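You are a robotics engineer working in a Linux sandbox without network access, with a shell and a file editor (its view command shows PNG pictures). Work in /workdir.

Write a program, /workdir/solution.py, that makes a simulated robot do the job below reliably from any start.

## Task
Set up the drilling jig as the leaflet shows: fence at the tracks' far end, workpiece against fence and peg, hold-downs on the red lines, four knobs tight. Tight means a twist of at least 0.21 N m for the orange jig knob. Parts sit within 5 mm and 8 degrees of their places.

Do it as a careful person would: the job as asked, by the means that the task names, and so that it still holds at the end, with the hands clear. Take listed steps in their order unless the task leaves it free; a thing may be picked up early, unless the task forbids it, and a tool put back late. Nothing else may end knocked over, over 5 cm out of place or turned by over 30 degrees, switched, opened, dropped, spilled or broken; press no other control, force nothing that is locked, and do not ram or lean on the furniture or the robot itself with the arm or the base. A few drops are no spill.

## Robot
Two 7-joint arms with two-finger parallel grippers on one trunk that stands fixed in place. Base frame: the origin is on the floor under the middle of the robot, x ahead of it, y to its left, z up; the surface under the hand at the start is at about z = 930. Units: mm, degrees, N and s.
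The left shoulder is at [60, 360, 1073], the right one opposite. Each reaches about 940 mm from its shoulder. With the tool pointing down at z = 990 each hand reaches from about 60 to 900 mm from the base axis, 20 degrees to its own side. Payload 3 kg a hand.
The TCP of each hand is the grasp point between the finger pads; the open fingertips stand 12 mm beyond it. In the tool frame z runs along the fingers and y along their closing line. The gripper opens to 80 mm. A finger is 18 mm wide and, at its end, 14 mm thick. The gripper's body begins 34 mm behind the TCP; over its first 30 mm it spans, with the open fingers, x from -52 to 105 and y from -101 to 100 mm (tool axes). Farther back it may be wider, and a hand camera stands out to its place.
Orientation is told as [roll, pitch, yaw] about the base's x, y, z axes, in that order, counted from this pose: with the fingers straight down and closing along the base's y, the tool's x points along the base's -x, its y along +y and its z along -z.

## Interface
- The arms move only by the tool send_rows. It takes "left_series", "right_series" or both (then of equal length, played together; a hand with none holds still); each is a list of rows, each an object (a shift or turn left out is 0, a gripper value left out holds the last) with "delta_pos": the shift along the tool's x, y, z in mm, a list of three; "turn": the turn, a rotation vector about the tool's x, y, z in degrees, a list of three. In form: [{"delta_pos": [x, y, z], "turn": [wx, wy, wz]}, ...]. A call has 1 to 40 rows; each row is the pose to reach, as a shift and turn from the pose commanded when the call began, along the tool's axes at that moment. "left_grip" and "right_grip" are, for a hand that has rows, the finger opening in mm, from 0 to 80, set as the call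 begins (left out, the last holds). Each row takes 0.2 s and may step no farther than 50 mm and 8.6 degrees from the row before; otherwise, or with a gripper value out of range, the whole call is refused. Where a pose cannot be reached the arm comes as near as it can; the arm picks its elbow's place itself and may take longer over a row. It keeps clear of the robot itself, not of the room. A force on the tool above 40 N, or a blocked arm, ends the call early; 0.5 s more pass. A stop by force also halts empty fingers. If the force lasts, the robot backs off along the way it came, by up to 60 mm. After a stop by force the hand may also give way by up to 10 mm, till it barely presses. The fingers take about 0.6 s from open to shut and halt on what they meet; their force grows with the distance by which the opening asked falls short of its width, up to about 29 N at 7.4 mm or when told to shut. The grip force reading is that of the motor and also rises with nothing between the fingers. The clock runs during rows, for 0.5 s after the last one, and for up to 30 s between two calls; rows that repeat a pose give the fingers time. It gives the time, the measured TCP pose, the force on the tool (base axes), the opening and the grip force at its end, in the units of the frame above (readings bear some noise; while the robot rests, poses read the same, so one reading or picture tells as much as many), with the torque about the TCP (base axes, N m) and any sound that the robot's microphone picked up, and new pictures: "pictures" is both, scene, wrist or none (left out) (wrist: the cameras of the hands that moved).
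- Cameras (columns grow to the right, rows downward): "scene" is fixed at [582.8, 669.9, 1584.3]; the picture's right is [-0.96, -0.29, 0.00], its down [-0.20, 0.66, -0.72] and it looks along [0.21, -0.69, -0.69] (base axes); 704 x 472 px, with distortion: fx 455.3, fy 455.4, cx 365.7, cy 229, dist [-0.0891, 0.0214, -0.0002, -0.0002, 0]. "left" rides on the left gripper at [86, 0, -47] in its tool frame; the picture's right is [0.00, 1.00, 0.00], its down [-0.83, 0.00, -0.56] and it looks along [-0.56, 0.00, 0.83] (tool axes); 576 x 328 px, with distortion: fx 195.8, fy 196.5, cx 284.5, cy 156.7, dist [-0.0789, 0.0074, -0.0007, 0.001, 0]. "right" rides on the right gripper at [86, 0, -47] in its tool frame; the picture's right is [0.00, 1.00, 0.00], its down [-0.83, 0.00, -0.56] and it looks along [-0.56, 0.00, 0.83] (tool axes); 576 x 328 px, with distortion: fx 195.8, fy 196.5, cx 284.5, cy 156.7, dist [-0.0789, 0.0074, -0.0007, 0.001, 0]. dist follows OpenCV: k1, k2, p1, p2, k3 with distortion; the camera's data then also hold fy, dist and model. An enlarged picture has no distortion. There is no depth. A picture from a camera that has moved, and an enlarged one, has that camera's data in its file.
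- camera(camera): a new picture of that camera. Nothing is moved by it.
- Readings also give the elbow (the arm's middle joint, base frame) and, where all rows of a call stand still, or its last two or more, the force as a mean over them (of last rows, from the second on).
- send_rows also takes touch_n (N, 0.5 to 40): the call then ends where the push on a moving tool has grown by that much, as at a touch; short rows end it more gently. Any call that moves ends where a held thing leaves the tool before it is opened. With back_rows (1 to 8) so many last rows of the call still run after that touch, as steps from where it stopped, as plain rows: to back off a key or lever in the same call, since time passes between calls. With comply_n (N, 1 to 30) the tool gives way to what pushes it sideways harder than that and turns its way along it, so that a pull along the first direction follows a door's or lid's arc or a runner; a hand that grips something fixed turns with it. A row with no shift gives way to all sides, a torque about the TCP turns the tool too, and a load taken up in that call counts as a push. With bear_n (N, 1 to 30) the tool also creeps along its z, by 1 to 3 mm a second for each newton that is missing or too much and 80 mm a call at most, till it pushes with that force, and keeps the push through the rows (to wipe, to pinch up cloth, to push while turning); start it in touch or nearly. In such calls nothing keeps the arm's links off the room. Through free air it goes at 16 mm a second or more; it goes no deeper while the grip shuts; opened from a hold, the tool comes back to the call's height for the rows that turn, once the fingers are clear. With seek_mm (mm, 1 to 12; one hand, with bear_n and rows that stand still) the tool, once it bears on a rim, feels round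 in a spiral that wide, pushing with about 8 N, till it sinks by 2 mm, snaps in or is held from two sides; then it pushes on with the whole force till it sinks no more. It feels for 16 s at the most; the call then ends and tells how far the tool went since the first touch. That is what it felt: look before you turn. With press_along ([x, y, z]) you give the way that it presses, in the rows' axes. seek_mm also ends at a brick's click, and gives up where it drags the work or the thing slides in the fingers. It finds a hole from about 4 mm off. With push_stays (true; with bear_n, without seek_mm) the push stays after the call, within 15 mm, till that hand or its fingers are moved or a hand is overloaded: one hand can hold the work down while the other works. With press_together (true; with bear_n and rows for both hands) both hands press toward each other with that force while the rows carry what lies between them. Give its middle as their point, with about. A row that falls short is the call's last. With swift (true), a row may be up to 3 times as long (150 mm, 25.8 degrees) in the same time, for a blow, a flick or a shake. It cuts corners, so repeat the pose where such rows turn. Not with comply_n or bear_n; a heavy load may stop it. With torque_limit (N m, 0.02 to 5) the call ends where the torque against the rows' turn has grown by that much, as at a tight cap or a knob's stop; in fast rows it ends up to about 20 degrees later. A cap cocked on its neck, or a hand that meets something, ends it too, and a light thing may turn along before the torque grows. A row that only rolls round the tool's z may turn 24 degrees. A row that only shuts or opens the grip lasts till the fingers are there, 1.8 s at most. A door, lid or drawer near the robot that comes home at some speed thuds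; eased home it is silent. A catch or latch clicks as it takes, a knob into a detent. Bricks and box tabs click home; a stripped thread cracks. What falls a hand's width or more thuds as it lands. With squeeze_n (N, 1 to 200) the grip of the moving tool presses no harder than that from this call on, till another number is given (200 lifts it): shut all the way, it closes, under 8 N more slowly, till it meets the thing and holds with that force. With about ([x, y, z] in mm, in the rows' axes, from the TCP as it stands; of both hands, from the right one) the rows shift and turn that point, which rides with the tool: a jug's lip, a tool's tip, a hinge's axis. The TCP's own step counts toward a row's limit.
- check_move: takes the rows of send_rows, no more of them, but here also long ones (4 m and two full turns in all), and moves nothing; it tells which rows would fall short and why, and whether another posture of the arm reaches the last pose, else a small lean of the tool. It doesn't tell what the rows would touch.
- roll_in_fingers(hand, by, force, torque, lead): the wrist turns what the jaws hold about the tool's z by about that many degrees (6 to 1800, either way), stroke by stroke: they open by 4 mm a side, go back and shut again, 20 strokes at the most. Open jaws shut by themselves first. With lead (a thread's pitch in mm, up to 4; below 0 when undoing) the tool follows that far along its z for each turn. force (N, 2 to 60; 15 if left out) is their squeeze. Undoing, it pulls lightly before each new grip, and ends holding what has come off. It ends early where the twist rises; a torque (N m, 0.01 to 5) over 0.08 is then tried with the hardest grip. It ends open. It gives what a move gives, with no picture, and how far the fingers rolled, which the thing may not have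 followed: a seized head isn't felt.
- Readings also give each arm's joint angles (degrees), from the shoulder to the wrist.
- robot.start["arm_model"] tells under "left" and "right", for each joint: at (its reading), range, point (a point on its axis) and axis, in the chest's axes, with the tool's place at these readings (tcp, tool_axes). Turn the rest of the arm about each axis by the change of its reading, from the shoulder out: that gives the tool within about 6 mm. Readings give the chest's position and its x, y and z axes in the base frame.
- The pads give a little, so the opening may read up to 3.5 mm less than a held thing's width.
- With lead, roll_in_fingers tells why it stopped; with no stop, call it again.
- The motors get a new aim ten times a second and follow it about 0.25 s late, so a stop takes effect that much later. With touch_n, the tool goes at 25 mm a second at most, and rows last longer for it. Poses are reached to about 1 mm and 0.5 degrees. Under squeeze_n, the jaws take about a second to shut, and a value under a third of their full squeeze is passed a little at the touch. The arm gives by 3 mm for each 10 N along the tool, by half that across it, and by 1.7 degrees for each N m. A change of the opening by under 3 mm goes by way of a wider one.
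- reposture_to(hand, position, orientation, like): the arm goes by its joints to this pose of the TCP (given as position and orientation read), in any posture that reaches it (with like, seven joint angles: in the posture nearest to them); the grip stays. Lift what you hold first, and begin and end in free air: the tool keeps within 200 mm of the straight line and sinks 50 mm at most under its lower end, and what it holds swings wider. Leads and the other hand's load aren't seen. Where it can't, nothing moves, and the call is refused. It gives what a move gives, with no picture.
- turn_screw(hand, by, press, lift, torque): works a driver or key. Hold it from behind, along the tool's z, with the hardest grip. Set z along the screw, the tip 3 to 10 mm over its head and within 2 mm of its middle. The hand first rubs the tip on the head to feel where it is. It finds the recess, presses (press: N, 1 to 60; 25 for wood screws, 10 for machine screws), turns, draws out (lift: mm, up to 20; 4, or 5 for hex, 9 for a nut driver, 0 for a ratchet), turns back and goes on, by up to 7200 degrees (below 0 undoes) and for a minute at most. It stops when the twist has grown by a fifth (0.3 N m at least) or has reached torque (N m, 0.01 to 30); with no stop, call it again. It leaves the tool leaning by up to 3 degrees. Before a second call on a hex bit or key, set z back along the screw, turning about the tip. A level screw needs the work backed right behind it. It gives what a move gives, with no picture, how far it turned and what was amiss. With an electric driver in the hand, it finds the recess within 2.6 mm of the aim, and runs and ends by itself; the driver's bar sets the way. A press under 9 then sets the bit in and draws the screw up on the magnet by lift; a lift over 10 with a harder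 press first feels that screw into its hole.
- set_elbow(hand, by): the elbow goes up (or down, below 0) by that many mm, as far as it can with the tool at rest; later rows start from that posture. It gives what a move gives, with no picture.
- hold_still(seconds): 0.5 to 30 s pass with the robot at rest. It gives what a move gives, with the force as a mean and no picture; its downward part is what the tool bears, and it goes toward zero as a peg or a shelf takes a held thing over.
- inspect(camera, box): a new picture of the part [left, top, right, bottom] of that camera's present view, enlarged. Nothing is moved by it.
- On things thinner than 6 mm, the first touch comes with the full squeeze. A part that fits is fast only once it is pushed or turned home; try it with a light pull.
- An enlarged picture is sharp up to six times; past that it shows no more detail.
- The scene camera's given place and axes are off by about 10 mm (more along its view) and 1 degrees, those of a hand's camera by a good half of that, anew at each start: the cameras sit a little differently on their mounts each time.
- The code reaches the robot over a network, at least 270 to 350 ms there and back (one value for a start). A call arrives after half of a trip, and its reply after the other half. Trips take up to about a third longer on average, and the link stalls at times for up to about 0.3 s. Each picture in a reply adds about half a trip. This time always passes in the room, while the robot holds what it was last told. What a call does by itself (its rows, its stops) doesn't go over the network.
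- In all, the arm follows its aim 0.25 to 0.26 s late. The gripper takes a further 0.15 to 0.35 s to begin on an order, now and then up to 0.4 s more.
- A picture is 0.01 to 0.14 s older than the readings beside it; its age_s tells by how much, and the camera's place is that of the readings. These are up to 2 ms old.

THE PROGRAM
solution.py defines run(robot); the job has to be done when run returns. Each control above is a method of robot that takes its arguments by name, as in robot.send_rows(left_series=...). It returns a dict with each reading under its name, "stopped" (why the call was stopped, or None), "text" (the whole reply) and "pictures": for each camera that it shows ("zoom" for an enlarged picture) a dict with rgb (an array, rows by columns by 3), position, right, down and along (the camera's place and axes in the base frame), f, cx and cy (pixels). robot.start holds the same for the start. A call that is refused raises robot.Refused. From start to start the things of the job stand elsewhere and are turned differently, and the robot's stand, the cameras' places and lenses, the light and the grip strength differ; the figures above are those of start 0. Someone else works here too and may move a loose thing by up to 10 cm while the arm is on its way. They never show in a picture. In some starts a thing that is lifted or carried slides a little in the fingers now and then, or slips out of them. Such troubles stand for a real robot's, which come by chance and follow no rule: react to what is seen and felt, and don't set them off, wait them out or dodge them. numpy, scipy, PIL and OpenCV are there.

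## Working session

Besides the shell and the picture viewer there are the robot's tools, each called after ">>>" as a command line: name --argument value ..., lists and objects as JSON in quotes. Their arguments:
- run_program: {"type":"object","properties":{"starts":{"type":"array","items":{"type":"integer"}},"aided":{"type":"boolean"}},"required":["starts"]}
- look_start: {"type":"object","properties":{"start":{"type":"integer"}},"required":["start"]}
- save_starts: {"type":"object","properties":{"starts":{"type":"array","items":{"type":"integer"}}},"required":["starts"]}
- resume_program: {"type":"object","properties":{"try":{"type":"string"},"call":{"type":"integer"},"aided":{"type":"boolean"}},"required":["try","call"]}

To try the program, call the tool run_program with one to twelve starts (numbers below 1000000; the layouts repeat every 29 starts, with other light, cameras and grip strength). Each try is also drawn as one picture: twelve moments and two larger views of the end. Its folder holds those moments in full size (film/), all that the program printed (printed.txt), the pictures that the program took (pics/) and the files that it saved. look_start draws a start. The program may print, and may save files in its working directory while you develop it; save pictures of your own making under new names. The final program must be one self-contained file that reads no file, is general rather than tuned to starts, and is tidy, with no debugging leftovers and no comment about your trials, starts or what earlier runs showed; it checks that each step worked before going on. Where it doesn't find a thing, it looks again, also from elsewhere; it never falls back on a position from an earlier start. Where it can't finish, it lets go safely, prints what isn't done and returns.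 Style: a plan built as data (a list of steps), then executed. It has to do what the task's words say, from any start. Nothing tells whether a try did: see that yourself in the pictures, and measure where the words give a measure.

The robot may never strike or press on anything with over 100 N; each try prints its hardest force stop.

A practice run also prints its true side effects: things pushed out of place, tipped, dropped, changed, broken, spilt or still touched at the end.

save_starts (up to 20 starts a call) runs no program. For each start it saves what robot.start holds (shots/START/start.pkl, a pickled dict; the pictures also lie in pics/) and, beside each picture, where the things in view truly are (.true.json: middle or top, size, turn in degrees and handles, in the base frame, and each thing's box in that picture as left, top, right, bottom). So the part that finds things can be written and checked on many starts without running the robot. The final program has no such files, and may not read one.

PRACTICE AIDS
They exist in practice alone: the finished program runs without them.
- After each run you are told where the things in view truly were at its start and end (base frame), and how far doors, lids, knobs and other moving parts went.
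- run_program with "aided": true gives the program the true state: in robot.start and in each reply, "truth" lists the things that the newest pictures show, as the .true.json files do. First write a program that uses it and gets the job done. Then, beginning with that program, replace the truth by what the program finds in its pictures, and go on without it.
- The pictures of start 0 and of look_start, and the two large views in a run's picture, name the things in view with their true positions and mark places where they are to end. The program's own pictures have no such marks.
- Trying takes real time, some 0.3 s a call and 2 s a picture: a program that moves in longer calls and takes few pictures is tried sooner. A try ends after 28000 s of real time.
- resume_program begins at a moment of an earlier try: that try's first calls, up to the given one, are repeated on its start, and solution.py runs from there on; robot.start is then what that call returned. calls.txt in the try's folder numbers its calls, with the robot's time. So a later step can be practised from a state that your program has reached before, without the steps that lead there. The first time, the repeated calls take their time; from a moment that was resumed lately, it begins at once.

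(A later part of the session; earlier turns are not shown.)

```bash
cd /workdir && python3 dev/build.py steps "LIMIT=3300" && cp -r src src_024 && cat src/a_geometry.py src/b_parts.py src/c_vision.py | head -330
```

```text
2232 lines
"""Set up the drilling jig with two arms: peg, bolts, fence, workpiece, hold-downs and knobs.

Parts are found by fitting their outlines to hand-camera pictures. A planner picks hand and
grip, and sets a part down on the table for a new grip where one grip can't do the whole move.
Units are mm, degrees and N; a pose is a 4 x 4 matrix.
"""
import contextlib
import functools
import itertools
from dataclasses import dataclass, field

import cv2
import numpy as np
from scipy.ndimage import gaussian_filter1d, maximum_filter1d
from scipy.spatial.transform import Rotation

X, Y, Z = np.eye(3)


class Trouble(Exception):
    """Something didn't work; the step may be tried again."""


# ---------------------------------------------------------------- poses

def shift(*offset):
    pose = np.eye(4)
    pose[:3, 3] = np.ravel(offset)
    return pose


def turn(vector, about=(0, 0, 0)):
    """Turn by a rotation vector round a point."""
    pose = np.eye(4)
    pose[:3, :3] = cv2.Rodrigues(np.radians(np.asarray(vector, float)))[0]
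    pose[:3, 3] = about - pose[:3, :3] @ about
    return pose


def inverse(pose):
    return np.linalg.inv(pose)


def place_of(pose):
    return pose[..., :3, 3]


def apply(pose, points):
    return points @ np.swapaxes(pose[..., :3, :3], -1, -2) + pose[..., None, :3, 3]


def difference(a, b):
    """Shift and rotation vector from pose a to pose b, in a's axes."""
    step = inverse(a) @ b
    return np.r_[place_of(step), Rotation.from_matrix(step[:3, :3]).as_rotvec(degrees=True)]


def distance(a, b):
    """How far two poses lie apart, in mm and in degrees."""
    return np.linalg.norm(difference(a, b).reshape(2, 3), axis=1)


def unit(v):
    return v / np.maximum(np.linalg.norm(v, axis=-1, keepdims=True), 1e-9)


def dot(a, b):
    return (a * b).sum(-1)


def wrap(angle):
    return (angle + 180) % 360 - 180


def heading(v):
    return np.degrees(np.arctan2(v[..., 1], v[..., 0]))


def lean_of(pose):
    """Angle between a pose's z and the vertical, up or down."""
    return np.degrees(np.arccos(np.clip(abs(pose[..., 2, 2]), 0, 1)))


def grid(*axes):
    return np.array(list(itertools.product(*axes)), float)


def span(half, step):
    count = int(half / step + 1e-6)
    return np.arange(-count, count + 1) * step


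# ---------------------------------------------------------------- shapes

def rectangle(x0, x1, y0, y1):
    return np.array([(x0, y0), (x1, y0), (x1, y1), (x0, y1)], float)


def circle(radius, x=0, y=0, corners=24):
    """Polygon with that radius, which may be a function of the angle."""
    angle = np.arange(corners) * 2 * np.pi / corners
    radius = radius(angle) if callable(radius) else radius
    return np.c_[x + radius * np.cos(angle), y + radius * np.sin(angle)]


def sides(polygon):
    along = np.roll(polygon, -1, 0) - polygon
    return along, unit(np.c_[along[:, 1], -along[:, 0]])


class Shape:
    """A thing made of prisms along its z, as edge points and as convex blocks."""

    def __init__(self, tone=None, pitch=3.0, bevel=0.0):
        self.tone, self.pitch, self.bevel = tone, pitch, bevel
        self.edges = np.zeros((0, 4, 3))      # point, direction and the two faces' normals
        self.smooth = np.zeros(0, bool)       # an edge only where it is the contour
        self.tones = np.zeros(0, int)
        self.blocks, self.planes = [], np.zeros((0, 14, 4))

    def line(self, a, b, first, second, smooth=False, tone=None):
        a, b = np.array(a, float), np.array(b, float)
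        count = max(1, round(np.linalg.norm(b - a) / self.pitch))
        inset = self.bevel * np.add(first, second) * (1 - np.dot(first, second))
        rows = [(a - inset + (b - a) * (k + .5) / count, unit(b - a), first, second) for k in range(count)]
        self.edges = np.r_[self.edges, rows]
        self.smooth = np.r_[self.smooth, [smooth] * count]
        self.tones = np.r_[self.tones, [TONES.index(tone or self.tone)] * count]
        return self

    def ring(self, polygon, z, face, rim=1):
        """Edges round a face; with rim = 0 they lie flat in it, as round a hole."""
        for a, along, out in zip(polygon, *sides(polygon)):
            self.line((*a, z), (*(a + along), z), face, (*out, 0) if rim else face)
        return self

    def block(self, polygon, z0, z1):
        """A convex piece that hides what lies behind it and is in the hand's way."""
        self.blocks.append(np.array([(*p, z) for z in (z0, z1) for p in polygon], float))
        polygon = polygon[::int(np.ceil(len(polygon) / 12))]
        out = sides(polygon)[1]
        planes = np.r_[np.c_[out, 0 * out[:, 0], dot(out, polygon)], [(0, 0, 1, z1), (0, 0, -1, -z0)]]
        self.planes = np.r_[self.planes, [np.resize(planes, (14, 4))]]
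        return self

    def prism(self, polygon, z0, z1, cores=None, lid=True):
        self.ring(polygon, z0, -Z)
        if lid:
            self.ring(polygon, z1, Z)
        out = np.c_[sides(polygon)[1], 0 * polygon[:, 0]]
        for corner, first, second in zip(polygon, np.roll(out, 1, 0), out):
            if np.cross(first, second)[2] > 0:
                self.line((*corner, z0), (*corner, z1), first, second, first @ second > .8)
        for core in cores or [polygon]:
            self.block(core, z0, z1)
        return self

    def stripe(self, a, b, half, tone):
        """The two long edges of a coloured stripe in an upper face."""
        across = unit(np.cross(Z, np.subtract(b, a)))
        for out in (across, -across):
            self.line(a + half * out, b + half * out, Z, out, tone=tone)
        return self

    @property
    def corners(self):
        return np.concatenate(self.blocks)

    @property
    def middle(self):
        return (self.corners.min(0) + self.corners.max(0)) / 2

    def crossed(self, origin, points, near, far):
        """Which rays from origin run through the shape between near and far mm past the points."""
        rays = unit(points - origin)
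        normals, limits = self.planes[..., :3], self.planes[..., 3] - .35
        rate = np.einsum('nj,bkj->nbk', rays, normals)
        room = limits - np.einsum('nj,bkj->nbk', points, normals)
        depth = room / np.where(abs(rate) < 1e-9, 1e-9, rate)
        enter = np.where(rate < -1e-9, depth, near).max(2, initial=near)
        leave = np.where(rate < -1e-9, far, depth).min(2, initial=far)
        return (enter < leave).any(1)

    def depth(self, points):
        """How deep points lie inside; below 0 outside."""
        room = self.planes[..., 3] - np.einsum('...j,bkj->...bk', points, self.planes[..., :3])
        return room.min(-1).max(-1)


# ---------------------------------------------------------------- the jig's measures
# The table's frame lies in the middle of its top, x along the tracks toward their far end.
# A part's frame lies in the middle of its foot, z up as it stands in the jig.

# A material's hues (red against green, green against blue) beside the table top's: from, to, width.
HUES = dict(blue=((-.22, -.38), (-.8, -1.1), .2), orange=((.47, .36), (.72, 1.1), .11), red=((.55, .08), (.8, .2), .14),
            cherry=((.28, .14), (.37, .22), .07), walnut=((.15, .03), (.22, .09), .05),
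            steel=((-.075, -.125), (-.035, -.11), .035))
TONES = [None, *HUES]
BENCH, BOARD, TRACK_FLOOR = -48, -36, -10.5
TRACK_Y, TRACK_ENTRY, TRACK_END, RED_LINE = 100, -120, 97.5, 20
PEG_HOLE, PEG_DEPTH = (48, 73.3), 20
BOLT_LENGTH, BOLT_HEAD, PITCH, CLAMP_HEIGHT = 49, 12, 1.25, 32
FAR_END = TRACK_END - BOLT_HEAD


def table_shape():
    shape = Shape(pitch=6).prism(rectangle(-120, 120, -150, 150), BOARD, 0)
    shape.ring(circle(8.4, *PEG_HOLE, 12), 0, Z, rim=0)
    for y in (TRACK_Y, -TRACK_Y):
        shape.stripe((TRACK_ENTRY + 2, y, 0), (TRACK_END - 2, y, 0), 13, 'blue')
        for side in (1, -1):
            shape.stripe((RED_LINE, y + side * 15, .2), (RED_LINE, y + side * 47, .2), 1.28, 'red')
            shape.line((TRACK_END, y + side * 7, 0), (TRACK_END, y + side * 13, 0), Z, X, tone='blue')
    return shape


def knob_shape():
    star = circle(lambda a: 15.6 - 1.75 * np.cos(6 * a), corners=72)
    cores = [star[np.add.outer([k, k + 24, k + 48], [-3, -1, 1, 3]).ravel()] for k in (6, 18)]
    shape = Shape('orange', 3, .1).prism(star, 8.5, 21.9, cores).prism(circle(10), 0, 8.5)
    return shape.ring(circle(4.7, corners=12), 21.9, Z, rim=0).ring(circle(4.4, corners=12), 0, -Z, rim=0)


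def bolt_shape():
    head = np.array([(12, -6.6), (12, 6.6), (9.1, 9.5), (-9.1, 9.5), (-12, 6.6), (-12, -6.6), (-9.1, -9.5), (9.1, -9.5)])
    shape = Shape(None, 2.5, .15).prism(head, 0, 5.9).prism(circle(3.88, corners=16), 5.9, BOLT_LENGTH - 1, lid=False)
    return shape.ring(circle(3.15, corners=16), BOLT_LENGTH + .1, Z)


def hold_down_shape():
    shape = Shape('blue', 3, .1).prism(rectangle(-32, 49.8, -12, 12), 19.8, 31.7)
    shape.prism(rectangle(-32, -20.3, -12, 12), .2, 19.8)
    return shape.ring(circle(5.05, corners=12), 31.7, Z, rim=0).ring(circle(5.05, corners=12), 19.8, -Z, rim=0)


def fence_shape():
    shape = Shape('walnut', 6, .3).prism(rectangle(-25, 25, -140, 140), 0, 32)
    for y, (z, face) in itertools.product((TRACK_Y, -TRACK_Y), ((32, Z), (0, -Z))):
        shape.ring(circle(5.2, 0, y, 12), z, face, rim=0)
    return shape


def table_markings():
    """The table's sides, tracks and red lines, which have the colours of parts."""
    shape = Shape()
    for side in (1, -1):
        shape.block(rectangle(-120, 120, side * 150 - .5, side * 150 + .5), BOARD, 0)
        shape.block(rectangle(side * 120 - .5, side * 120 + .5, -150, 150), BOARD, 0)
        shape.block(rectangle(TRACK_ENTRY, TRACK_END, side * TRACK_Y - 13, side * TRACK_Y + 13), -1, 0)
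        shape.block(rectangle(RED_LINE - 1.3, RED_LINE + 1.3, side * TRACK_Y - 48, side * TRACK_Y + 48), -1, 0)
    return shape


TABLE, MARKINGS = table_shape(), table_markings()


@dataclass
class Kind:
    shape: Shape
    tone: str
    count: int
    rests: list         # (how it can lie, the yaws worth trying)
    leanings: list      # the same for when it has fallen against something
    doubt: float = .12  # how much better a leaning pose must fit than a flat one

    @property
    def size(self):
        return np.linalg.norm(np.ptp(self.shape.corners, axis=0))


def lying(axis, angles, period, step):
    return [(turn(angle * axis), np.arange(0, period, step)) for angle in angles]


KINDS = dict(
    fence=Kind(fence_shape(), 'walnut', 1, lying(X, [0], 180, 3), lying(Y, (20, 40, 65), 360, 3) + lying(X, (7, 14), 360, 3)),
    work=Kind(Shape('cherry', 5, .4).prism(rectangle(-28, 28, -65, 65), 0, 20), 'cherry', 1, lying(X, [0], 180, 5),
              lying(Y, (20, 40, 65), 360, 5) + lying(X, (12, 25), 360, 5)),
    hold=Kind(hold_down_shape(), 'blue', 2,
              lying(Y, (25, 12, 0, -16, -90), 360, 10) + lying(X, (30, -30, 60, -60, 90, -90, 180), 360, 10),
              lying(Y, (50, -50, 90), 360, 10) + lying(X, (135, -135), 360, 10), .02),
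    knob=Kind(knob_shape(), 'orange', 4, lying(Y, (0, 180), 60, 12) + lying(Y, (56, 90), 360, 12), lying(Y, (25, 125, 155), 360, 12)),
    peg=Kind(Shape('red', 2.5, .4).prism(circle(8), 0, 45), 'red', 1, lying(Y, [0], 1, 1) + lying(Y, [90], 180, 10),
             lying(Y, (35, 65), 360, 10)),
    bolt=Kind(bolt_shape(), 'steel', 4, lying(X, [0], 180, 12) + lying(X, [98], 360, 9) + lying(Y, [101], 360, 9),
              lying(X, (30, 65, 130), 360, 9)))


@functools.lru_cache(32)
def gripper_shape(gap):
    shape = Shape().block(rectangle(-30, 30, -101, 101), -100, -34)
    for side in (1, -1):
        for x, y0, y1, z0, z1 in ((10, 0, 15, -8, 12.5), (11, 3, 21, -21, -8), (12, 0, 28, -34, -21)):
            shape.block(rectangle(-x, x, *sorted(side * (gap / 2 + np.array([y0, y1])))), z0, z1)
    return shape


# ---------------------------------------------------------------- seeing

# Nominal place of a hand camera in its tool's frame; columns: right, down, along, position.
MOUNT = np.array([[0, -.8267, -.5627, 86], [1, 0, 0, 0], [0, -.5627, .8267, -47], [0, 0, 0, 1]])
MOUNT[:3, :3] = Rotation.from_matrix(MOUNT[:3, :3]).as_matrix()
OPPONENTS = np.float32([[1 / 3, 1, 0], [1 / 3, -1, 1], [1 / 3, 0, -1]])     # rgb to brightness and two hues
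RESTING = np.array([10, 10, .03, .03, .03, 15])                             # how far a pose may be off
LEANING = np.array([10, 10, 4, 7, 7, 15])
FOUND, SURE = .42, .6                                                       # scores of a fit that is believed, or trusted
STRESS = np.float32([1, 2, 2])                                              # shadows change brightness, not hue


def sample(image, pixels):
    """Values at pixel places, between pixels too."""
    flat = pixels.reshape(len(pixels), -1, 2).astype(np.float32)
    values = cv2.remap(image, flat, None, cv2.INTER_LINEAR, borderMode=cv2.BORDER_REPLICATE)
    return values.reshape(pixels.shape[:-1] + image.shape[2:])


class View:
    """An undistorted hand-camera picture and where it was taken from."""

    def __init__(self, picture, hand):
        self.hand, self.tool, self.gripper = hand, hand.at, gripper_shape(hand.gap)
        self.focal, self.centre = picture['f'], np.array([picture['cx'], picture['cy']]) - .5
        self.size = np.array(picture['rgb'].shape[1::-1])
        self.light = picture['rgb'].astype(np.float32) + 12
        self.colour = np.log(self.light) @ OPPONENTS
        self.maps = {}

    @property
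    def camera(self):
        return self.tool @ self.hand.mount
```

>>> run_program --starts '[93,102,103,107,109,114,94,98,99,104,105,108]' --aided true

```text
start 93: the program ran to its end; ended at 1829 s after 882 calls; force stops 0; side effects: none; picture: runs/024_start93/film.png
truly, at the start (base frame, mm): stop peg middle [858.0, 392.0, 964.0], turned -125.0 degrees; walnut jig fence middle [715.0, 247.0, 958.0], turned 0.0 degrees; cherry workpiece middle [655.0, -169.0, 952.0], turned 0.0 degrees; hold-down arm middle [530.0, -74.0, 937.0], turned 91.0 degrees; hold-down arm middle [856.0, -287.0, 949.0], turned 72.0 degrees; track bolt middle [703.0, 465.0, 938.0], turned -6.0 degrees; track bolt middle [658.0, 436.0, 955.0], turned 8.0 degrees; track bolt middle [904.0, 233.0, 967.0], turned 53.0 degrees; track bolt middle [909.0, 187.0, 967.0], turned 39.0 degrees; orange jig knob middle [628.0, -228.0, 953.0], turned -2.0 degrees; orange jig knob middle [592.0, -306.0, 953.0], turned 48.0 degrees; orange jig knob middle [765.0, -252.0, 953.0], turned 1.0 degrees; orange jig knob middle [776.0, -322.0, 953.0], turned 158.0 degrees; drill table middle [710.0, 40.0, 960.0], turned -90.0 degrees; jig parts board middle [740.0, 40.0, 946.0], turned -90.0 degrees
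truly, at the end (base frame, mm): stop peg middle [758.0, 114.0, 980.0], turned -177.0 degrees; walnut jig fence middle [795.0, 41.0, 994.0], turned -90.0 degrees; cherry workpiece middle [741.0, 40.0, 988.0], turned 90.0 degrees; hold-down arm middle [732.0, 131.0, 994.0], turned 89.0 degrees; hold-down arm middle [730.0, -51.0, 994.0], turned -90.0 degrees; track bolt middle [730.0, -60.0, 993.0], turned -93.0 degrees; track bolt middle [795.0, 140.0, 993.0], turned -91.0 degrees; track bolt middle [795.0, -60.0, 993.0], turned -90.0 degrees; track bolt middle [731.0, 140.0, 993.0], turned 90.0 degrees; orange jig knob middle [730.0, -60.0, 1021.0], turned -169.0 degrees; orange jig knob middle [731.0, 140.0, 1021.0], turned 175.0 degrees; orange jig knob middle [795.0, -60.0, 1021.0], turned 177.0 degrees; orange jig knob middle [795.0, 140.0, 1021.0], turned 14.0 degrees; spare bar lamp middle [528.0, 767.0, 941.0], turned -172.0 degrees; long cardboard box middle [740.0, -680.0, 1030.0], turned -178.0 degrees
right clamp bolt: there is no bolt that can be taken
[(17, 878)] 2462

start 102: the program ran to its end; ended at 2095 s after 1035 calls; force stops 0; side effects: none; picture: runs/024_start102/film.png
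truly, at the start (base frame, mm): stop peg middle [725.0, 444.0, 938.0], turned 10.0 degrees; walnut jig fence middle [715.0, 247.0, 958.0], turned 0.0 degrees; cherry workpiece middle [655.0, -169.0, 952.0], turned 0.0 degrees; hold-down arm middle [867.0, -214.0, 949.0], turned -134.0 degrees; hold-down arm middle [780.0, -362.0, 942.0], turned -174.0 degrees; track bolt middle [576.0, 375.0, 967.0], turned -4.0 degrees; track bolt middle [530.0, 46.0, 955.0], turned 161.0 degrees; track bolt middle [533.0, 294.0, 955.0], turned 94.0 degrees; track bolt middle [663.0, 325.0, 967.0], turned -156.0 degrees; orange jig knob middle [538.0, -210.0, 941.0], turned -104.0 degrees; orange jig knob middle [529.0, -326.0, 941.0], turned 11.0 degrees; orange jig knob middle [715.0, -258.0, 953.0], turned 88.0 degrees; orange jig knob middle [685.0, -368.0, 941.0], turned 77.0 degrees; drill table middle [710.0, 40.0, 960.0], turned -90.0 degrees; jig parts board middle [740.0, 40.0, 946.0], turned -90.0 degrees
truly, at the end (base frame, mm): stop peg middle [758.0, 114.0, 980.0], turned -165.0 degrees; walnut jig fence middle [795.0, 40.0, 994.0], turned -90.0 degrees; cherry workpiece middle [742.0, 41.0, 988.0], turned 90.0 degrees; hold-down arm middle [729.0, 131.0, 994.0], turned 91.0 degrees; hold-down arm middle [729.0, -50.0, 994.0], turned -91.0 degrees; track bolt middle [729.0, 140.0, 993.0], turned -93.0 degrees; track bolt middle [795.0, 140.0, 993.0], turned 88.0 degrees; track bolt middle [729.0, -60.0, 993.0], turned 87.0 degrees; track bolt middle [795.0, -60.0, 993.0], turned 87.0 degrees; orange jig knob middle [729.0, 140.0, 1021.0], turned -129.0 degrees; orange jig knob middle [729.0, -60.0, 1021.0], turned -92.0 degrees; orange jig knob middle [795.0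, -60.0, 1021.0], turned -125.0 degrees; orange jig knob middle [795.0, 140.0, 1021.0], turned -94.0 degrees; end chest top drawer middle [514.0, -580.0, 785.0], slid to 0.0 (shut 0.0, open 420.0); spare bar lamp middle [528.0, 767.0, 941.0], turned -172.0 degrees; long cardboard box middle [740.0, -680.0, 1030.0], turned -178.0 degrees
truly, parts that move: end chest top drawer slides from 0 (shut) to 420 (open) mm: 0 at the start, 0 to 0 on the way, 0 at the end; end chest second drawer slides from 0 (shut) to 420 (open) mm: 0 at the start, 0 to 0 on the way, 0 at the end
left fence bolt: the bolt is no longer where it lay
right hold-down: the hold slipped out of the fingers
[(17, 1031)] 2666

start 103: the program ran to its end; ended at 2126 s after 1090 calls; force stops 0; side effects: none; picture: runs/024_start103/film.png
truly, at the start (base frame, mm): stop peg middle [866.0, 428.0, 964.0], turned -23.0 degrees; walnut jig fence middle [765.0, 297.0, 958.0], turned 0.0 degrees; cherry workpiece middle [705.0, -119.0, 952.0], turned 0.0 degrees; hold-down arm middle [727.0, -335.0, 937.0], turned 150.0 degrees; hold-down arm middle [843.0, -160.0, 949.0], turned -1.0 degrees; track bolt middle [666.0, 511.0, 938.0], turned 3.0 degrees; track bolt middle [613.0, 101.0, 967.0], turned 43.0 degrees; track bolt middle [937.0, 358.0, 967.0], turned 145.0 degrees; track bolt middle [576.0, 429.0, 955.0], turned 57.0 degrees; orange jig knob middle [613.0, -233.0, 953.0], turned 109.0 degrees; orange jig knob middle [665.0, -260.0, 953.0], turned 180.0 degrees; orange jig knob middle [803.0, -237.0, 953.0], turned 125.0 degrees; orange jig knob middle [740.0, -260.0, 953.0], turned 180.0 degrees; drill table middle [760.0, 90.0, 960.0], turned -90.0 degrees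; jig parts board middle [790.0, 90.0, 946.0], turned -90.0 degrees
truly, at the end (base frame, mm): stop peg middle [809.0, 162.0, 980.0], turned 16.0 degrees; walnut jig fence middle [845.0, 87.0, 994.0], turned -90.0 degrees; cherry workpiece middle [792.0, 89.0, 988.0], turned -90.0 degrees; hold-down arm middle [782.0, 179.0, 994.0], turned 90.0 degrees; hold-down arm middle [779.0, -2.0, 994.0], turned -91.0 degrees; track bolt middle [780.0, -12.0, 993.0], turned -93.0 degrees; track bolt middle [847.0, 188.0, 993.0], turned -93.0 degrees; track bolt middle [782.0, 188.0, 993.0], turned -93.0 degrees; track bolt middle [845.0, -12.0, 993.0], turned 87.0 degrees; orange jig knob middle [782.0, 188.0, 1021.0], turned 132.0 degrees; orange jig knob middle [847.0, 188.0, 1021.0], turned 113.0 degrees; orange jig knob middle [845.0, -12.0, 1021.0], turned -71.0 degrees; orange jig knob middle [780.0, -12.0, 1021.0], turned -40.0 degrees; end chest top drawer middle [564.0, -530.0, 785.0], slid to 0.0 (shut 0.0, open 420.0)
truly, parts that move: end chest top drawer slides from 0 (shut) to 420 (open) mm: 0 at the start, 0 to 0 on the way, 0 at the end
stop peg: the peg does not go down into its place
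right hold-down: there is no hold that can be taken
[(17, 1086)] 2836

start 107: the program ran to its end; ended at 1503 s after 762 calls; force stops 0; side effects: none; picture: runs/024_start107/film.png
truly, at the start (base frame, mm): stop peg middle [887.0, 213.0, 964.0], turned 114.0 degrees; walnut jig fence middle [715.0, 147.0, 958.0], turned 0.0 degrees; cherry workpiece middle [655.0, -269.0, 952.0], turned 0.0 degrees; hold-down arm middle [787.0, -348.0, 949.0], turned -1.0 degrees; hold-down arm middle [637.0, -481.0, 937.0], turned -88.0 degrees; track bolt middle [534.0, -36.0, 955.0], turned 50.0 degrees; track bolt middle [734.0, 366.0, 955.0], turned -146.0 degrees; track bolt middle [884.0, 45.0, 967.0], turned -4.0 degrees; track bolt middle [651.0, 199.0, 967.0], turned -104.0 degrees; orange jig knob middle [519.0, -328.0, 941.0], turned 105.0 degrees; orange jig knob middle [524.0, -439.0, 941.0], turned -85.0 degrees; orange jig knob middle [710.0, -350.0, 953.0], turned 97.0 degrees; orange jig knob middle [613.0, -405.0, 953.0], turned 45.0 degrees; drill table middle [710.0, -60.0, 960.0], turned -90.0 degrees; jig parts board middle [740.0, -60.0, 946.0], turned -90.0 degrees
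truly, at the end (base frame, mm): stop peg middle [757.0, 13.0, 980.0], turned 36.0 degrees; walnut jig fence middle [794.0, -62.0, 994.0], turned 89.0 degrees; cherry workpiece middle [741.0, -60.0, 988.0], turned 90.0 degrees; hold-down arm middle [727.0, -151.0, 994.0], turned -91.0 degrees; hold-down arm middle [729.0, 30.0, 994.0], turned 90.0 degrees; track bolt middle [794.0, 39.0, 993.0], turned 87.0 degrees; track bolt middle [729.0, 39.0, 993.0], turned -93.0 degrees; track bolt middle [793.0, -161.0, 993.0], turned 87.0 degrees; track bolt middle [727.0, -161.0, 993.0], turned -93.0 degrees; orange jig knob middle [729.0, 39.0, 1021.0], turned -129.0 degrees; orange jig knob middle [794.0, 39.0, 1021.0], turned 106.0 degrees; orange jig knob middle [793.0, -161.0, 1021.0], turned 33.0 degrees; orange jig knob middle [727.0, -161.0, 1021.0], turned -50.0 degrees; spare bar lamp middle [528.0, 667.0, 941.0], turned -172.0 degrees; end chest top drawer middle [514.0, -680.0, 785.0], slid to 0.0 (shut 0.0, open 420.0)
truly, parts that move: end chest top drawer slides from 0 (shut) to 420 (open) mm: 0 at the start, 0 to 0 on the way, 0 at the end; end chest second drawer slides from 0 (shut) to 420 (open) mm: 0 at the start, 0 to 0 on the way, 0 at the end
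[(17, 758)] 1918

start 109: the program ran to its end; ended at 2037 s after 1001 calls; force stops 0; side effects: none; picture: runs/024_start109/film.png
truly, at the start (base frame, mm): stop peg middle [945.0, 415.0, 964.0], turned 5.0 degrees; walnut jig fence middle [765.0, 297.0, 958.0], turned 0.0 degrees; cherry workpiece middle [705.0, -119.0, 952.0], turned 0.0 degrees; hold-down arm middle [618.0, -282.0, 944.0], turned 106.0 degrees; hold-down arm middle [916.0, -266.0, 949.0], turned -152.0 degrees; track bolt middle [789.0, 502.0, 955.0], turned -175.0 degrees; track bolt middle [800.0, 365.0, 967.0], turned -39.0 degrees; track bolt middle [583.0, 187.0, 955.0], turned -128.0 degrees; track bolt middle [734.0, 513.0, 955.0], turned -158.0 degrees; orange jig knob middle [665.0, -195.0, 953.0], turned 180.0 degrees; orange jig knob middle [687.0, -268.0, 953.0], turned 53.0 degrees; orange jig knob middle [825.0, -230.0, 953.0], turned 154.0 degrees; orange jig knob middle [715.0, -346.0, 941.0], turned 158.0 degrees
truly, at the end (base frame, mm): stop peg middle [806.0, 162.0, 980.0], turned -75.0 degrees; walnut jig fence middle [845.0, 88.0, 994.0], turned -90.0 degrees; cherry workpiece middle [791.0, 88.0, 988.0], turned -90.0 degrees; hold-down arm middle [780.0, -3.0, 994.0], turned -89.0 degrees; hold-down arm middle [779.0, 178.0, 994.0], turned 91.0 degrees; track bolt middle [845.0, -12.0, 993.0], turned 89.0 degrees; track bolt middle [779.0, 188.0, 993.0], turned -93.0 degrees; track bolt middle [844.0, 188.0, 993.0], turned -92.0 degrees; track bolt middle [781.0, -12.0, 993.0], turned 88.0 degrees; orange jig knob middle [844.0, 188.0, 1021.0], turned 27.0 degrees; orange jig knob middle [845.0, -12.0, 1021.0], turned 143.0 degrees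; orange jig knob middle [781.0, -12.0, 1021.0], turned -38.0 degrees; orange jig knob middle [779.0, 188.0, 1021.0], turned 166.0 degrees; end chest top drawer middle [564.0, -530.0, 785.0], slid to 0.0 (shut 0.0, open 420.0)
truly, parts that move: end chest top drawer slides from 0 (shut) to 420 (open) mm: 0 at the start, 0 to 0 on the way, 0 at the end; narrow chest top drawer slides from 0 (shut) to 420 (open) mm: 0 at the start, 0 to 0 on the way, 0 at the end; end chest second drawer slides from 0 (shut) to 420 (open) mm: 0 at the start, 0 to 0 on the way, 0 at the end
fence: the fence slipped out of the fingers
left hold-down: the hold does not go down into its place
[(17, 997)] 2744

start 114: the program ran to its end; ended at 2223 s after 1077 calls; force stops 0; side effects: none; picture: runs/024_start114/film.png
truly, at the start (base frame, mm): stop peg middle [829.0, 386.0, 952.0], turned -65.0 degrees; walnut jig fence middle [765.0, 197.0, 958.0], turned 0.0 degrees; cherry workpiece middle [705.0, -219.0, 952.0], turned 0.0 degrees; hold-down arm middle [584.0, -377.0, 942.0], turned 93.0 degrees; hold-down arm middle [864.0, -341.0, 949.0], turned -21.0 degrees; track bolt middle [616.0, 297.0, 967.0], turned 41.0 degrees; track bolt middle [582.0, 119.0, 955.0], turned -144.0 degrees; track bolt middle [639.0, 407.0, 938.0], turned 0.0 degrees; track bolt middle [912.0, 45.0, 967.0], turned 39.0 degrees; orange jig knob middle [665.0, -295.0, 953.0], turned -180.0 degrees; orange jig knob middle [666.0, -416.0, 945.0], turned -11.0 degrees; orange jig knob middle [769.0, -292.0, 953.0], turned -81.0 degrees; orange jig knob middle [846.0, -408.0, 941.0], turned 90.0 degrees; drill table middle [760.0, -10.0, 960.0], turned -90.0 degrees;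 jig parts board middle [790.0, -10.0, 946.0], turned -90.0 degrees
truly, at the end (base frame, mm): stop peg middle [807.0, 62.0, 980.0], turned -14.0 degrees; walnut jig fence middle [844.0, -11.0, 994.0], turned -90.0 degrees; cherry workpiece middle [791.0, -11.0, 988.0], turned 90.0 degrees; hold-down arm middle [779.0, -103.0, 994.0], turned -90.0 degrees; hold-down arm middle [779.0, 80.0, 994.0], turned 92.0 degrees; track bolt middle [779.0, 88.0, 993.0], turned 87.0 degrees; track bolt middle [844.0, 88.0, 993.0], turned -93.0 degrees; track bolt middle [780.0, -112.0, 993.0], turned -93.0 degrees; track bolt middle [845.0, -112.0, 993.0], turned 88.0 degrees; orange jig knob middle [780.0, -112.0, 1021.0], turned 67.0 degrees; orange jig knob middle [779.0, 88.0, 1021.0], turned -9.0 degrees; orange jig knob middle [845.0, -112.0, 1021.0], turned 103.0 degrees; orange jig knob middle [844.0, 88.0, 1021.0], turned 38.0 degrees; spare bar lamp middle [577.0, 717.0, 941.0], turned -172.0 degrees; end chest top drawer middle [564.0, -630.0, 785.0], slid to 0.0 (shut 0.0, open 420.0)
truly, parts that move: end chest top drawer slides from 0 (shut) to 420 (open) mm: 0 at the start, 0 to 0 on the way, 0 at the end
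left clamp bolt: the bolt does not slide to its place
right clamp bolt: the bolt has slid too far in the fingers
right hold-down: it sits off its place
[(17, 1073)] 2762

start 94: the program ran to its end; ended at 1615 s after 826 calls; force stops 0; side effects: none; picture: runs/024_start94/film.png
truly, at the start (base frame, mm): stop peg middle [889.0, 362.0, 964.0], turned 39.0 degrees; walnut jig fence middle [715.0, 247.0, 958.0], turned 0.0 degrees; cherry workpiece middle [655.0, -169.0, 952.0], turned 0.0 degrees; hold-down arm middle [810.0, -186.0, 958.0], turned -128.0 degrees; hold-down arm middle [785.0, -380.0, 937.0], turned 153.0 degrees; track bolt middle [523.0, 345.0, 955.0], turned -115.0 degrees; track bolt middle [843.0, 377.0, 967.0], turned 135.0 degrees; track bolt middle [544.0, 107.0, 955.0], turned 106.0 degrees; track bolt middle [589.0, 322.0, 967.0], turned -34.0 degrees; orange jig knob middle [535.0, -207.0, 941.0], turned 103.0 degrees; orange jig knob middle [589.0, -274.0, 953.0], turned 150.0 degrees; orange jig knob middle [712.0, -258.0, 953.0], turned 73.0 degrees; orange jig knob middle [648.0, -368.0, 941.0], turned -87.0 degrees; drill table middle [710.0, 40.0, 960.0], turned -90.0 degrees; jig parts board middle [740.0, 40.0, 946.0], turned -90.0 degrees
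truly, at the end (base frame, mm): stop peg middle [758.0, 114.0, 980.0], turned -45.0 degrees; walnut jig fence middle [795.0, 40.0, 994.0], turned -90.0 degrees; cherry workpiece middle [742.0, 41.0, 988.0], turned 90.0 degrees; hold-down arm middle [730.0, 130.0, 994.0], turned 92.0 degrees; hold-down arm middle [730.0, -51.0, 994.0], turned -90.0 degrees; track bolt middle [729.0, 140.0, 993.0], turned -93.0 degrees; track bolt middle [731.0, -60.0, 993.0], turned 87.0 degrees; track bolt middle [795.0, 140.0, 993.0], turned 87.0 degrees; track bolt middle [795.0, -60.0, 993.0], turned -93.0 degrees; orange jig knob middle [729.0, 140.0, 1021.0], turned -8.0 degrees; orange jig knob middle [795.0, 140.0, 1021.0], turned 36.0 degrees; orange jig knob middle [795.0, -60.0, 1021.0], turned -125.0 degrees; orange jig knob middle [731.0, -60.0, 1021.0], turned 127.0 degrees; spare bar lamp middle [528.0, 767.0, 941.0], turned -172.0 degrees; long cardboard box middle [740.0, -680.0, 1030.0], turned -178.0 degrees
[(17, 822)] 2132

start 98: the program ran to its end; ended at 1855 s after 922 calls; force stops 0; side effects: none; picture: runs/024_start98/film.png
truly, at the start (base frame, mm): stop peg middle [804.0, 438.0, 964.0], turned -128.0 degrees; walnut jig fence middle [712.0, 338.0, 958.0], turned 163.0 degrees; cherry workpiece middle [655.0, -119.0, 952.0], turned 0.0 degrees; hold-down arm middle [780.0, -120.0, 958.0], turned -118.0 degrees; hold-down arm middle [786.0, -297.0, 943.0], turned -78.0 degrees; track bolt middle [563.0, 438.0, 967.0], turned -50.0 degrees; track bolt middle [549.0, 154.0, 955.0], turned -177.0 degrees; track bolt middle [850.0, 452.0, 967.0], turned -130.0 degrees; track bolt middle [904.0, 367.0, 967.0], turned 83.0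 degrees; orange jig knob middle [615.0, -195.0, 953.0], turned 180.0 degrees; orange jig knob middle [615.0, -260.0, 953.0], turned 180.0 degrees; orange jig knob middle [717.0, -195.0, 953.0], turned -119.0 degrees; orange jig knob middle [775.0, -227.0, 953.0], turned -84.0 degrees; drill table middle [710.0, 90.0, 960.0], turned -90.0 degrees; jig parts board middle [740.0, 90.0, 946.0], turned -90.0 degrees
truly, at the end (base frame, mm): stop peg middle [757.0, 164.0, 980.0], turned -165.0 degrees; walnut jig fence middle [794.0, 90.0, 994.0], turned 90.0 degrees; cherry workpiece middle [740.0, 91.0, 988.0], turned -90.0 degrees; hold-down arm middle [729.0, 181.0, 994.0], turned 91.0 degrees; hold-down arm middle [730.0, 0.0, 994.0], turned -90.0 degrees; track bolt middle [794.0, -10.0, 993.0], turned -93.0 degrees; track bolt middle [795.0, 190.0, 993.0], turned -90.0 degrees; track bolt middle [730.0, 190.0, 993.0], turned 87.0 degrees; track bolt middle [730.0, -10.0, 993.0], turned -93.0 degrees; orange jig knob middle [795.0, 190.0, 1021.0], turned 86.0 degrees; orange jig knob middle [730.0, 190.0, 1021.0], turned 74.0 degrees; orange jig knob middle [730.0, -10.0, 1021.0], turned 146.0 degrees; orange jig knob middle [794.0, -10.0, 1021.0], turned 50.0 degrees; end chest top drawer middle [514.0, -530.0, 785.0], slid to 0.0 (shut 0.0, open 420.0); long cardboard box middle [740.0, -630.0, 1030.0], turned -178.0 degrees
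truly, parts that move: end chest top drawer slides from 0 (shut) to 420 (open) mm: 0 at the start, 0 to 0 on the way, 0 at the end
left hold-down: something is in the way of the right hand
[(17, 918)] 2552

start 99: the program ran to its end; ended at 2063 s after 1052 calls; force stops 0; side effects: none; picture: runs/024_start99/film.png
truly, at the start (base frame, mm): stop peg middle [823.0, 407.0, 964.0], turned -171.0 degrees; walnut jig fence middle [715.0, 247.0, 958.0], turned 0.0 degrees; cherry workpiece middle [655.0, -169.0, 952.0], turned 0.0 degrees; hold-down arm middle [815.0, -173.0, 958.0], turned -74.0 degrees; hold-down arm middle [790.0, -364.0, 942.0], turned 8.0 degrees; track bolt middle [676.0, 356.0, 967.0], turned -23.0 degrees; track bolt middle [687.0, 471.0, 955.0], turned 156.0 degrees; track bolt middle [525.0, 293.0, 955.0], turned -55.0 degrees; track bolt middle [844.0, 366.0, 967.0], turned 135.0 degrees; orange jig knob middle [537.0, -253.0, 941.0], turned -131.0 degrees; orange jig knob middle [572.0, -392.0, 941.0], turned -148.0 degrees; orange jig knob middle [708.0, -245.0, 953.0], turned -111.0 degrees; orange jig knob middle [667.0, -323.0, 953.0], turned 70.0 degrees; drill table middle [710.0, 40.0, 960.0], turned -90.0 degrees; jig parts board middle [740.0, 40.0, 946.0], turned -90.0 degrees
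truly, at the end (base frame, mm): stop peg middle [756.0, 114.0, 980.0], turned -75.0 degrees; walnut jig fence middle [794.0, 41.0, 994.0], turned -90.0 degrees; cherry workpiece middle [740.0, 41.0, 988.0], turned 90.0 degrees; hold-down arm middle [728.0, -51.0, 994.0], turned -89.0 degrees; hold-down arm middle [730.0, 130.0, 994.0], turned 96.0 degrees; track bolt middle [794.0, -60.0, 993.0], turned -92.0 degrees; track bolt middle [793.0, 140.0, 993.0], turned 88.0 degrees; track bolt middle [729.0, 140.0, 993.0], turned -91.0 degrees; track bolt middle [728.0, -60.0, 993.0], turned 87.0 degrees; orange jig knob middle [729.0, 140.0, 1021.0], turned -174.0 degrees; orange jig knob middle [728.0, -60.0, 1021.0], turned 82.0 degrees; orange jig knob middle [794.0, -60.0, 1021.0], turned 41.0 degrees; orange jig knob middle [793.0, 140.0, 1021.0], turned -39.0 degrees; end chest top drawer middle [514.0, -580.0, 785.0], slid to 0.0 (shut 0.0, open 420.0); spare bar lamp middle [528.0, 767.0, 941.0], turned -172.0 degrees; long cardboard box middle [740.0, -680.0, 1030.0], turned -178.0 degrees
truly, parts that move: end chest top drawer slides from 0 (shut) to 420 (open) mm: 0 at the start, 0 to 0 on the way, 0 at the end; end chest second drawer slides from 0 (shut) to 420 (open) mm: 0 at the start, 0 to 0 on the way, 0 at the end
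stop peg: the peg does not go down into its place
left hold-down: no hand gets at it
[(17, 1048)] 2766

start 104: the program ran to its end; ended at 1746 s after 836 calls; force stops 0; side effects: none; picture: runs/024_start104/film.png
truly, at the start (base frame, mm): stop peg middle [854.0, 363.0, 964.0], turned 178.0 degrees; walnut jig fence middle [715.0, 247.0, 958.0], turned 0.0 degrees; cherry workpiece middle [655.0, -169.0, 952.0], turned 0.0 degrees; hold-down arm middle [811.0, -335.0, 943.0], turned -124.0 degrees; hold-down arm middle [820.0, -226.0, 949.0], turned 95.0 degrees; track bolt middle [780.0, 412.0, 967.0], turned 14.0 degrees; track bolt middle [737.0, 334.0, 967.0], turned -164.0 degrees; track bolt middle [702.0, 468.0, 955.0], turned -47.0 degrees; track bolt middle [544.0, 340.0, 955.0], turned 151.0 degrees; orange jig knob middle [534.0, -261.0, 941.0], turned -12.0 degrees; orange jig knob middle [600.0, -365.0, 941.0], turned 81.0 degrees; orange jig knob middle [644.0, -257.0, 953.0], turned 102.0 degrees; orange jig knob middle [742.0, -284.0, 953.0], turned -170.0 degrees; drill table middle [710.0, 40.0, 960.0], turned -90.0 degrees; jig parts board middle [740.0, 40.0, 946.0], turned -90.0 degrees
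truly, at the end (base frame, mm): stop peg middle [758.0, 113.0, 980.0], turned 165.0 degrees; walnut jig fence middle [795.0, 38.0, 994.0], turned -90.0 degrees; cherry workpiece middle [741.0, 40.0, 988.0], turned 91.0 degrees; hold-down arm middle [731.0, -52.0, 994.0], turned -89.0 degrees; hold-down arm middle [730.0, 129.0, 994.0], turned 90.0 degrees; track bolt middle [795.0, 139.0, 993.0], turned -93.0 degrees; track bolt middle [796.0, -61.0, 993.0], turned 89.0 degrees; track bolt middle [730.0, 139.0, 993.0], turned -93.0 degrees; track bolt middle [730.0, -61.0, 993.0], turned 90.0 degrees; orange jig knob middle [730.0, 139.0, 1021.0], turned -115.0 degrees; orange jig knob middle [730.0, -61.0, 1021.0], turned -94.0 degrees; orange jig knob middle [795.0, 139.0, 1021.0], turned -42.0 degrees; orange jig knob middle [796.0, -61.0, 1021.0], turned -12.0 degrees; end chest top drawer middle [514.0, -580.0, 785.0], slid to 0.0 (shut 0.0, open 420.0); spare bar lamp middle [528.0, 767.0, 941.0], turned -172.0 degrees; long cardboard box middle [740.0, -680.0, 1030.0], turned -178.0 degrees
truly, parts that move: end chest top drawer slides from 0 (shut) to 420 (open) mm: 0 at the start, 0 to 0 on the way, 0 at the end; end chest second drawer slides from 0 (shut) to 420 (open) mm: 0 at the start, 0 to 0 on the way, 0 at the end
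stop peg: the peg slipped out of the fingers
left hold-down: the hold slipped out of the fingers
left hold-down: the right hand did not get there: stopped in row 1 (right hand): the held thing left the tool; the commanded pose is now the measured one
[(17, 832)] 2232

start 105: the program ran to its end; ended at 1687 s after 816 calls; force stops 0; side effects: none; picture: runs/024_start105/film.png
truly, at the start (base frame, mm): stop peg middle [821.0, 388.0, 964.0], turned -156.0 degrees; walnut jig fence middle [675.0, 252.0, 958.0], turned -177.0 degrees; cherry workpiece middle [655.0, -169.0, 952.0], turned 0.0 degrees; hold-down arm middle [757.0, -231.0, 949.0], turned -8.0 degrees; hold-down arm middle [854.0, -273.0, 949.0], turned -70.0 degrees; track bolt middle [874.0, 378.0, 967.0], turned -90.0 degrees; track bolt middle [532.0, 334.0, 955.0], turned 104.0 degrees; track bolt middle [543.0, 135.0, 955.0], turned 139.0 degrees; track bolt middle [902.0, 319.0, 967.0], turned 78.0 degrees; orange jig knob middle [615.0, -245.0, 953.0], turned 180.0 degrees; orange jig knob middle [635.0, -321.0, 953.0], turned 67.0 degrees; orange jig knob middle [690.0, -245.0, 953.0], turned 180.0 degrees; orange jig knob middle [773.0, -352.0, 941.0], turned 162.0 degrees; drill table middle [710.0, 40.0, 960.0], turned -90.0 degrees; jig parts board middle [740.0, 40.0, 946.0], turned -90.0 degrees
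truly, at the end (base frame, mm): stop peg middle [759.0, 114.0, 980.0], turned -165.0 degrees; walnut jig fence middle [795.0, 40.0, 994.0], turned -90.0 degrees; cherry workpiece middle [742.0, 41.0, 988.0], turned 90.0 degrees; hold-down arm middle [731.0, 130.0, 994.0], turned 90.0 degrees; hold-down arm middle [734.0, -50.0, 994.0], turned -95.0 degrees; track bolt middle [731.0, 140.0, 993.0], turned -93.0 degrees; track bolt middle [796.0, -60.0, 993.0], turned 90.0 degrees; track bolt middle [795.0, 140.0, 993.0], turned 87.0 degrees; track bolt middle [732.0, -60.0, 993.0], turned -91.0 degrees; orange jig knob middle [731.0, 140.0, 1021.0], turned -17.0 degrees; orange jig knob middle [796.0, -60.0, 1021.0], turned -132.0 degrees; orange jig knob middle [732.0, -60.0, 1021.0], turned 92.0 degrees; orange jig knob middle [795.0, 140.0, 1021.0], turned 40.0 degrees; end chest top drawer middle [514.0, -580.0, 785.0], slid to 0.0 (shut 0.0, open 420.0); spare bar lamp middle [528.0, 767.0, 941.0], turned -172.0 degrees; long cardboard box middle [740.0, -680.0, 1030.0], turned -178.0 degrees
truly, parts that move: end chest top drawer slides from 0 (shut) to 420 (open) mm: 0 at the start, 0 to 0 on the way, 0 at the end
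[(17, 811)] 2325

start 108: the program ran to its end; ended at 2560 s after 1260 calls; force stops 0; side effects: none; picture: runs/024_start108/film.png
truly, at the start (base frame, mm): stop peg middle [830.0, 360.0, 964.0], turned -170.0 degrees; walnut jig fence middle [715.0, 247.0, 958.0], turned 0.0 degrees; cherry workpiece middle [655.0, -169.0, 952.0], turned 0.0 degrees; hold-down arm middle [819.0, -183.0, 958.0], turned -134.0 degrees; hold-down arm middle [550.0, -274.0, 943.0], turned -129.0 degrees; track bolt middle [765.0, 441.0, 955.0], turned 159.0 degrees; track bolt middle [759.0, 330.0, 967.0], turned 144.0 degrees; track bolt middle [546.0, 438.0, 955.0], turned 58.0 degrees; track bolt middle [606.0, 390.0, 967.0], turned 92.0 degrees; orange jig knob middle [615.0, -245.0, 953.0], turned 180.0 degrees; orange jig knob middle [599.0, -385.0, 941.0], turned -24.0 degrees; orange jig knob middle [751.0, -283.0, 953.0], turned 14.0 degrees; orange jig knob middle [687.0, -381.0, 941.0], turned -107.0 degrees; drill table middle [710.0, 40.0, 960.0], turned -90.0 degrees
truly, at the end (base frame, mm): stop peg middle [758.0, 108.0, 981.0], turned 164.0 degrees; walnut jig fence middle [794.0, 34.0, 994.0], turned 89.0 degrees; cherry workpiece middle [740.0, 35.0, 988.0], turned 89.0 degrees; hold-down arm middle [740.0, 125.0, 994.0], turned 87.0 degrees; hold-down arm middle [727.0, -57.0, 994.0], turned -89.0 degrees; track bolt middle [794.0, -66.0, 993.0], turned 88.0 degrees; track bolt middle [794.0, 134.0, 993.0], turned 87.0 degrees; track bolt middle [728.0, -66.0, 993.0], turned 87.0 degrees; track bolt middle [742.0, 134.0, 993.0], turned 87.0 degrees; orange jig knob middle [794.0, 134.0, 1021.0], turned 83.0 degrees; orange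 jig knob middle [742.0, 134.0, 1021.0], turned 162.0 degrees; orange jig knob middle [794.0, -66.0, 1021.0], turned 171.0 degrees; orange jig knob middle [728.0, -66.0, 1021.0], turned 145.0 degrees; drill table middle [709.0, 35.0, 960.0], turned -90.0 degrees; jig parts board middle [740.0, 40.0, 946.0], turned -90.0 degrees; leaflet middle [1049.0, 86.0, 1063.0], turned -93.0 degrees
truly, parts that move: end chest top drawer slides from 0 (shut) to 420 (open) mm: 0 at the start, 0 to 0 on the way, 0 at the end; end chest second drawer slides from 0 (shut) to 420 (open) mm: 0 at the start, 0 to 0 on the way, 0 at the end
right fence bolt: it is not in the track
left clamp knob: the knob does not stay in its place
left clamp knob: the table is not where it was
left clamp knob: it is not where it was put
left clamp knob: the knob does not come up
left clamp knob: the knob does not come up
left clamp knob: the knob does not come up
left clamp knob: the knob does not come up
left clamp knob: the knob does not come up
left clamp knob: the knob does not come up
left clamp knob: the knob does not come up
k+1}.pkl'); done.append((k + 1, R.n))
    ~~~~~~~^^^^^^^^^^^^^^^^^^^^^^^^^^^^^^^^^^^^^^^^^^^^^^^^^^^
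  File "solution.py", line 2097, in persist
    raise Trouble(f'{name} failed {ATTEMPTS} times')
<run_path>.Trouble: left clamp knob failed 10 times

[(16, 826)] 3255
```

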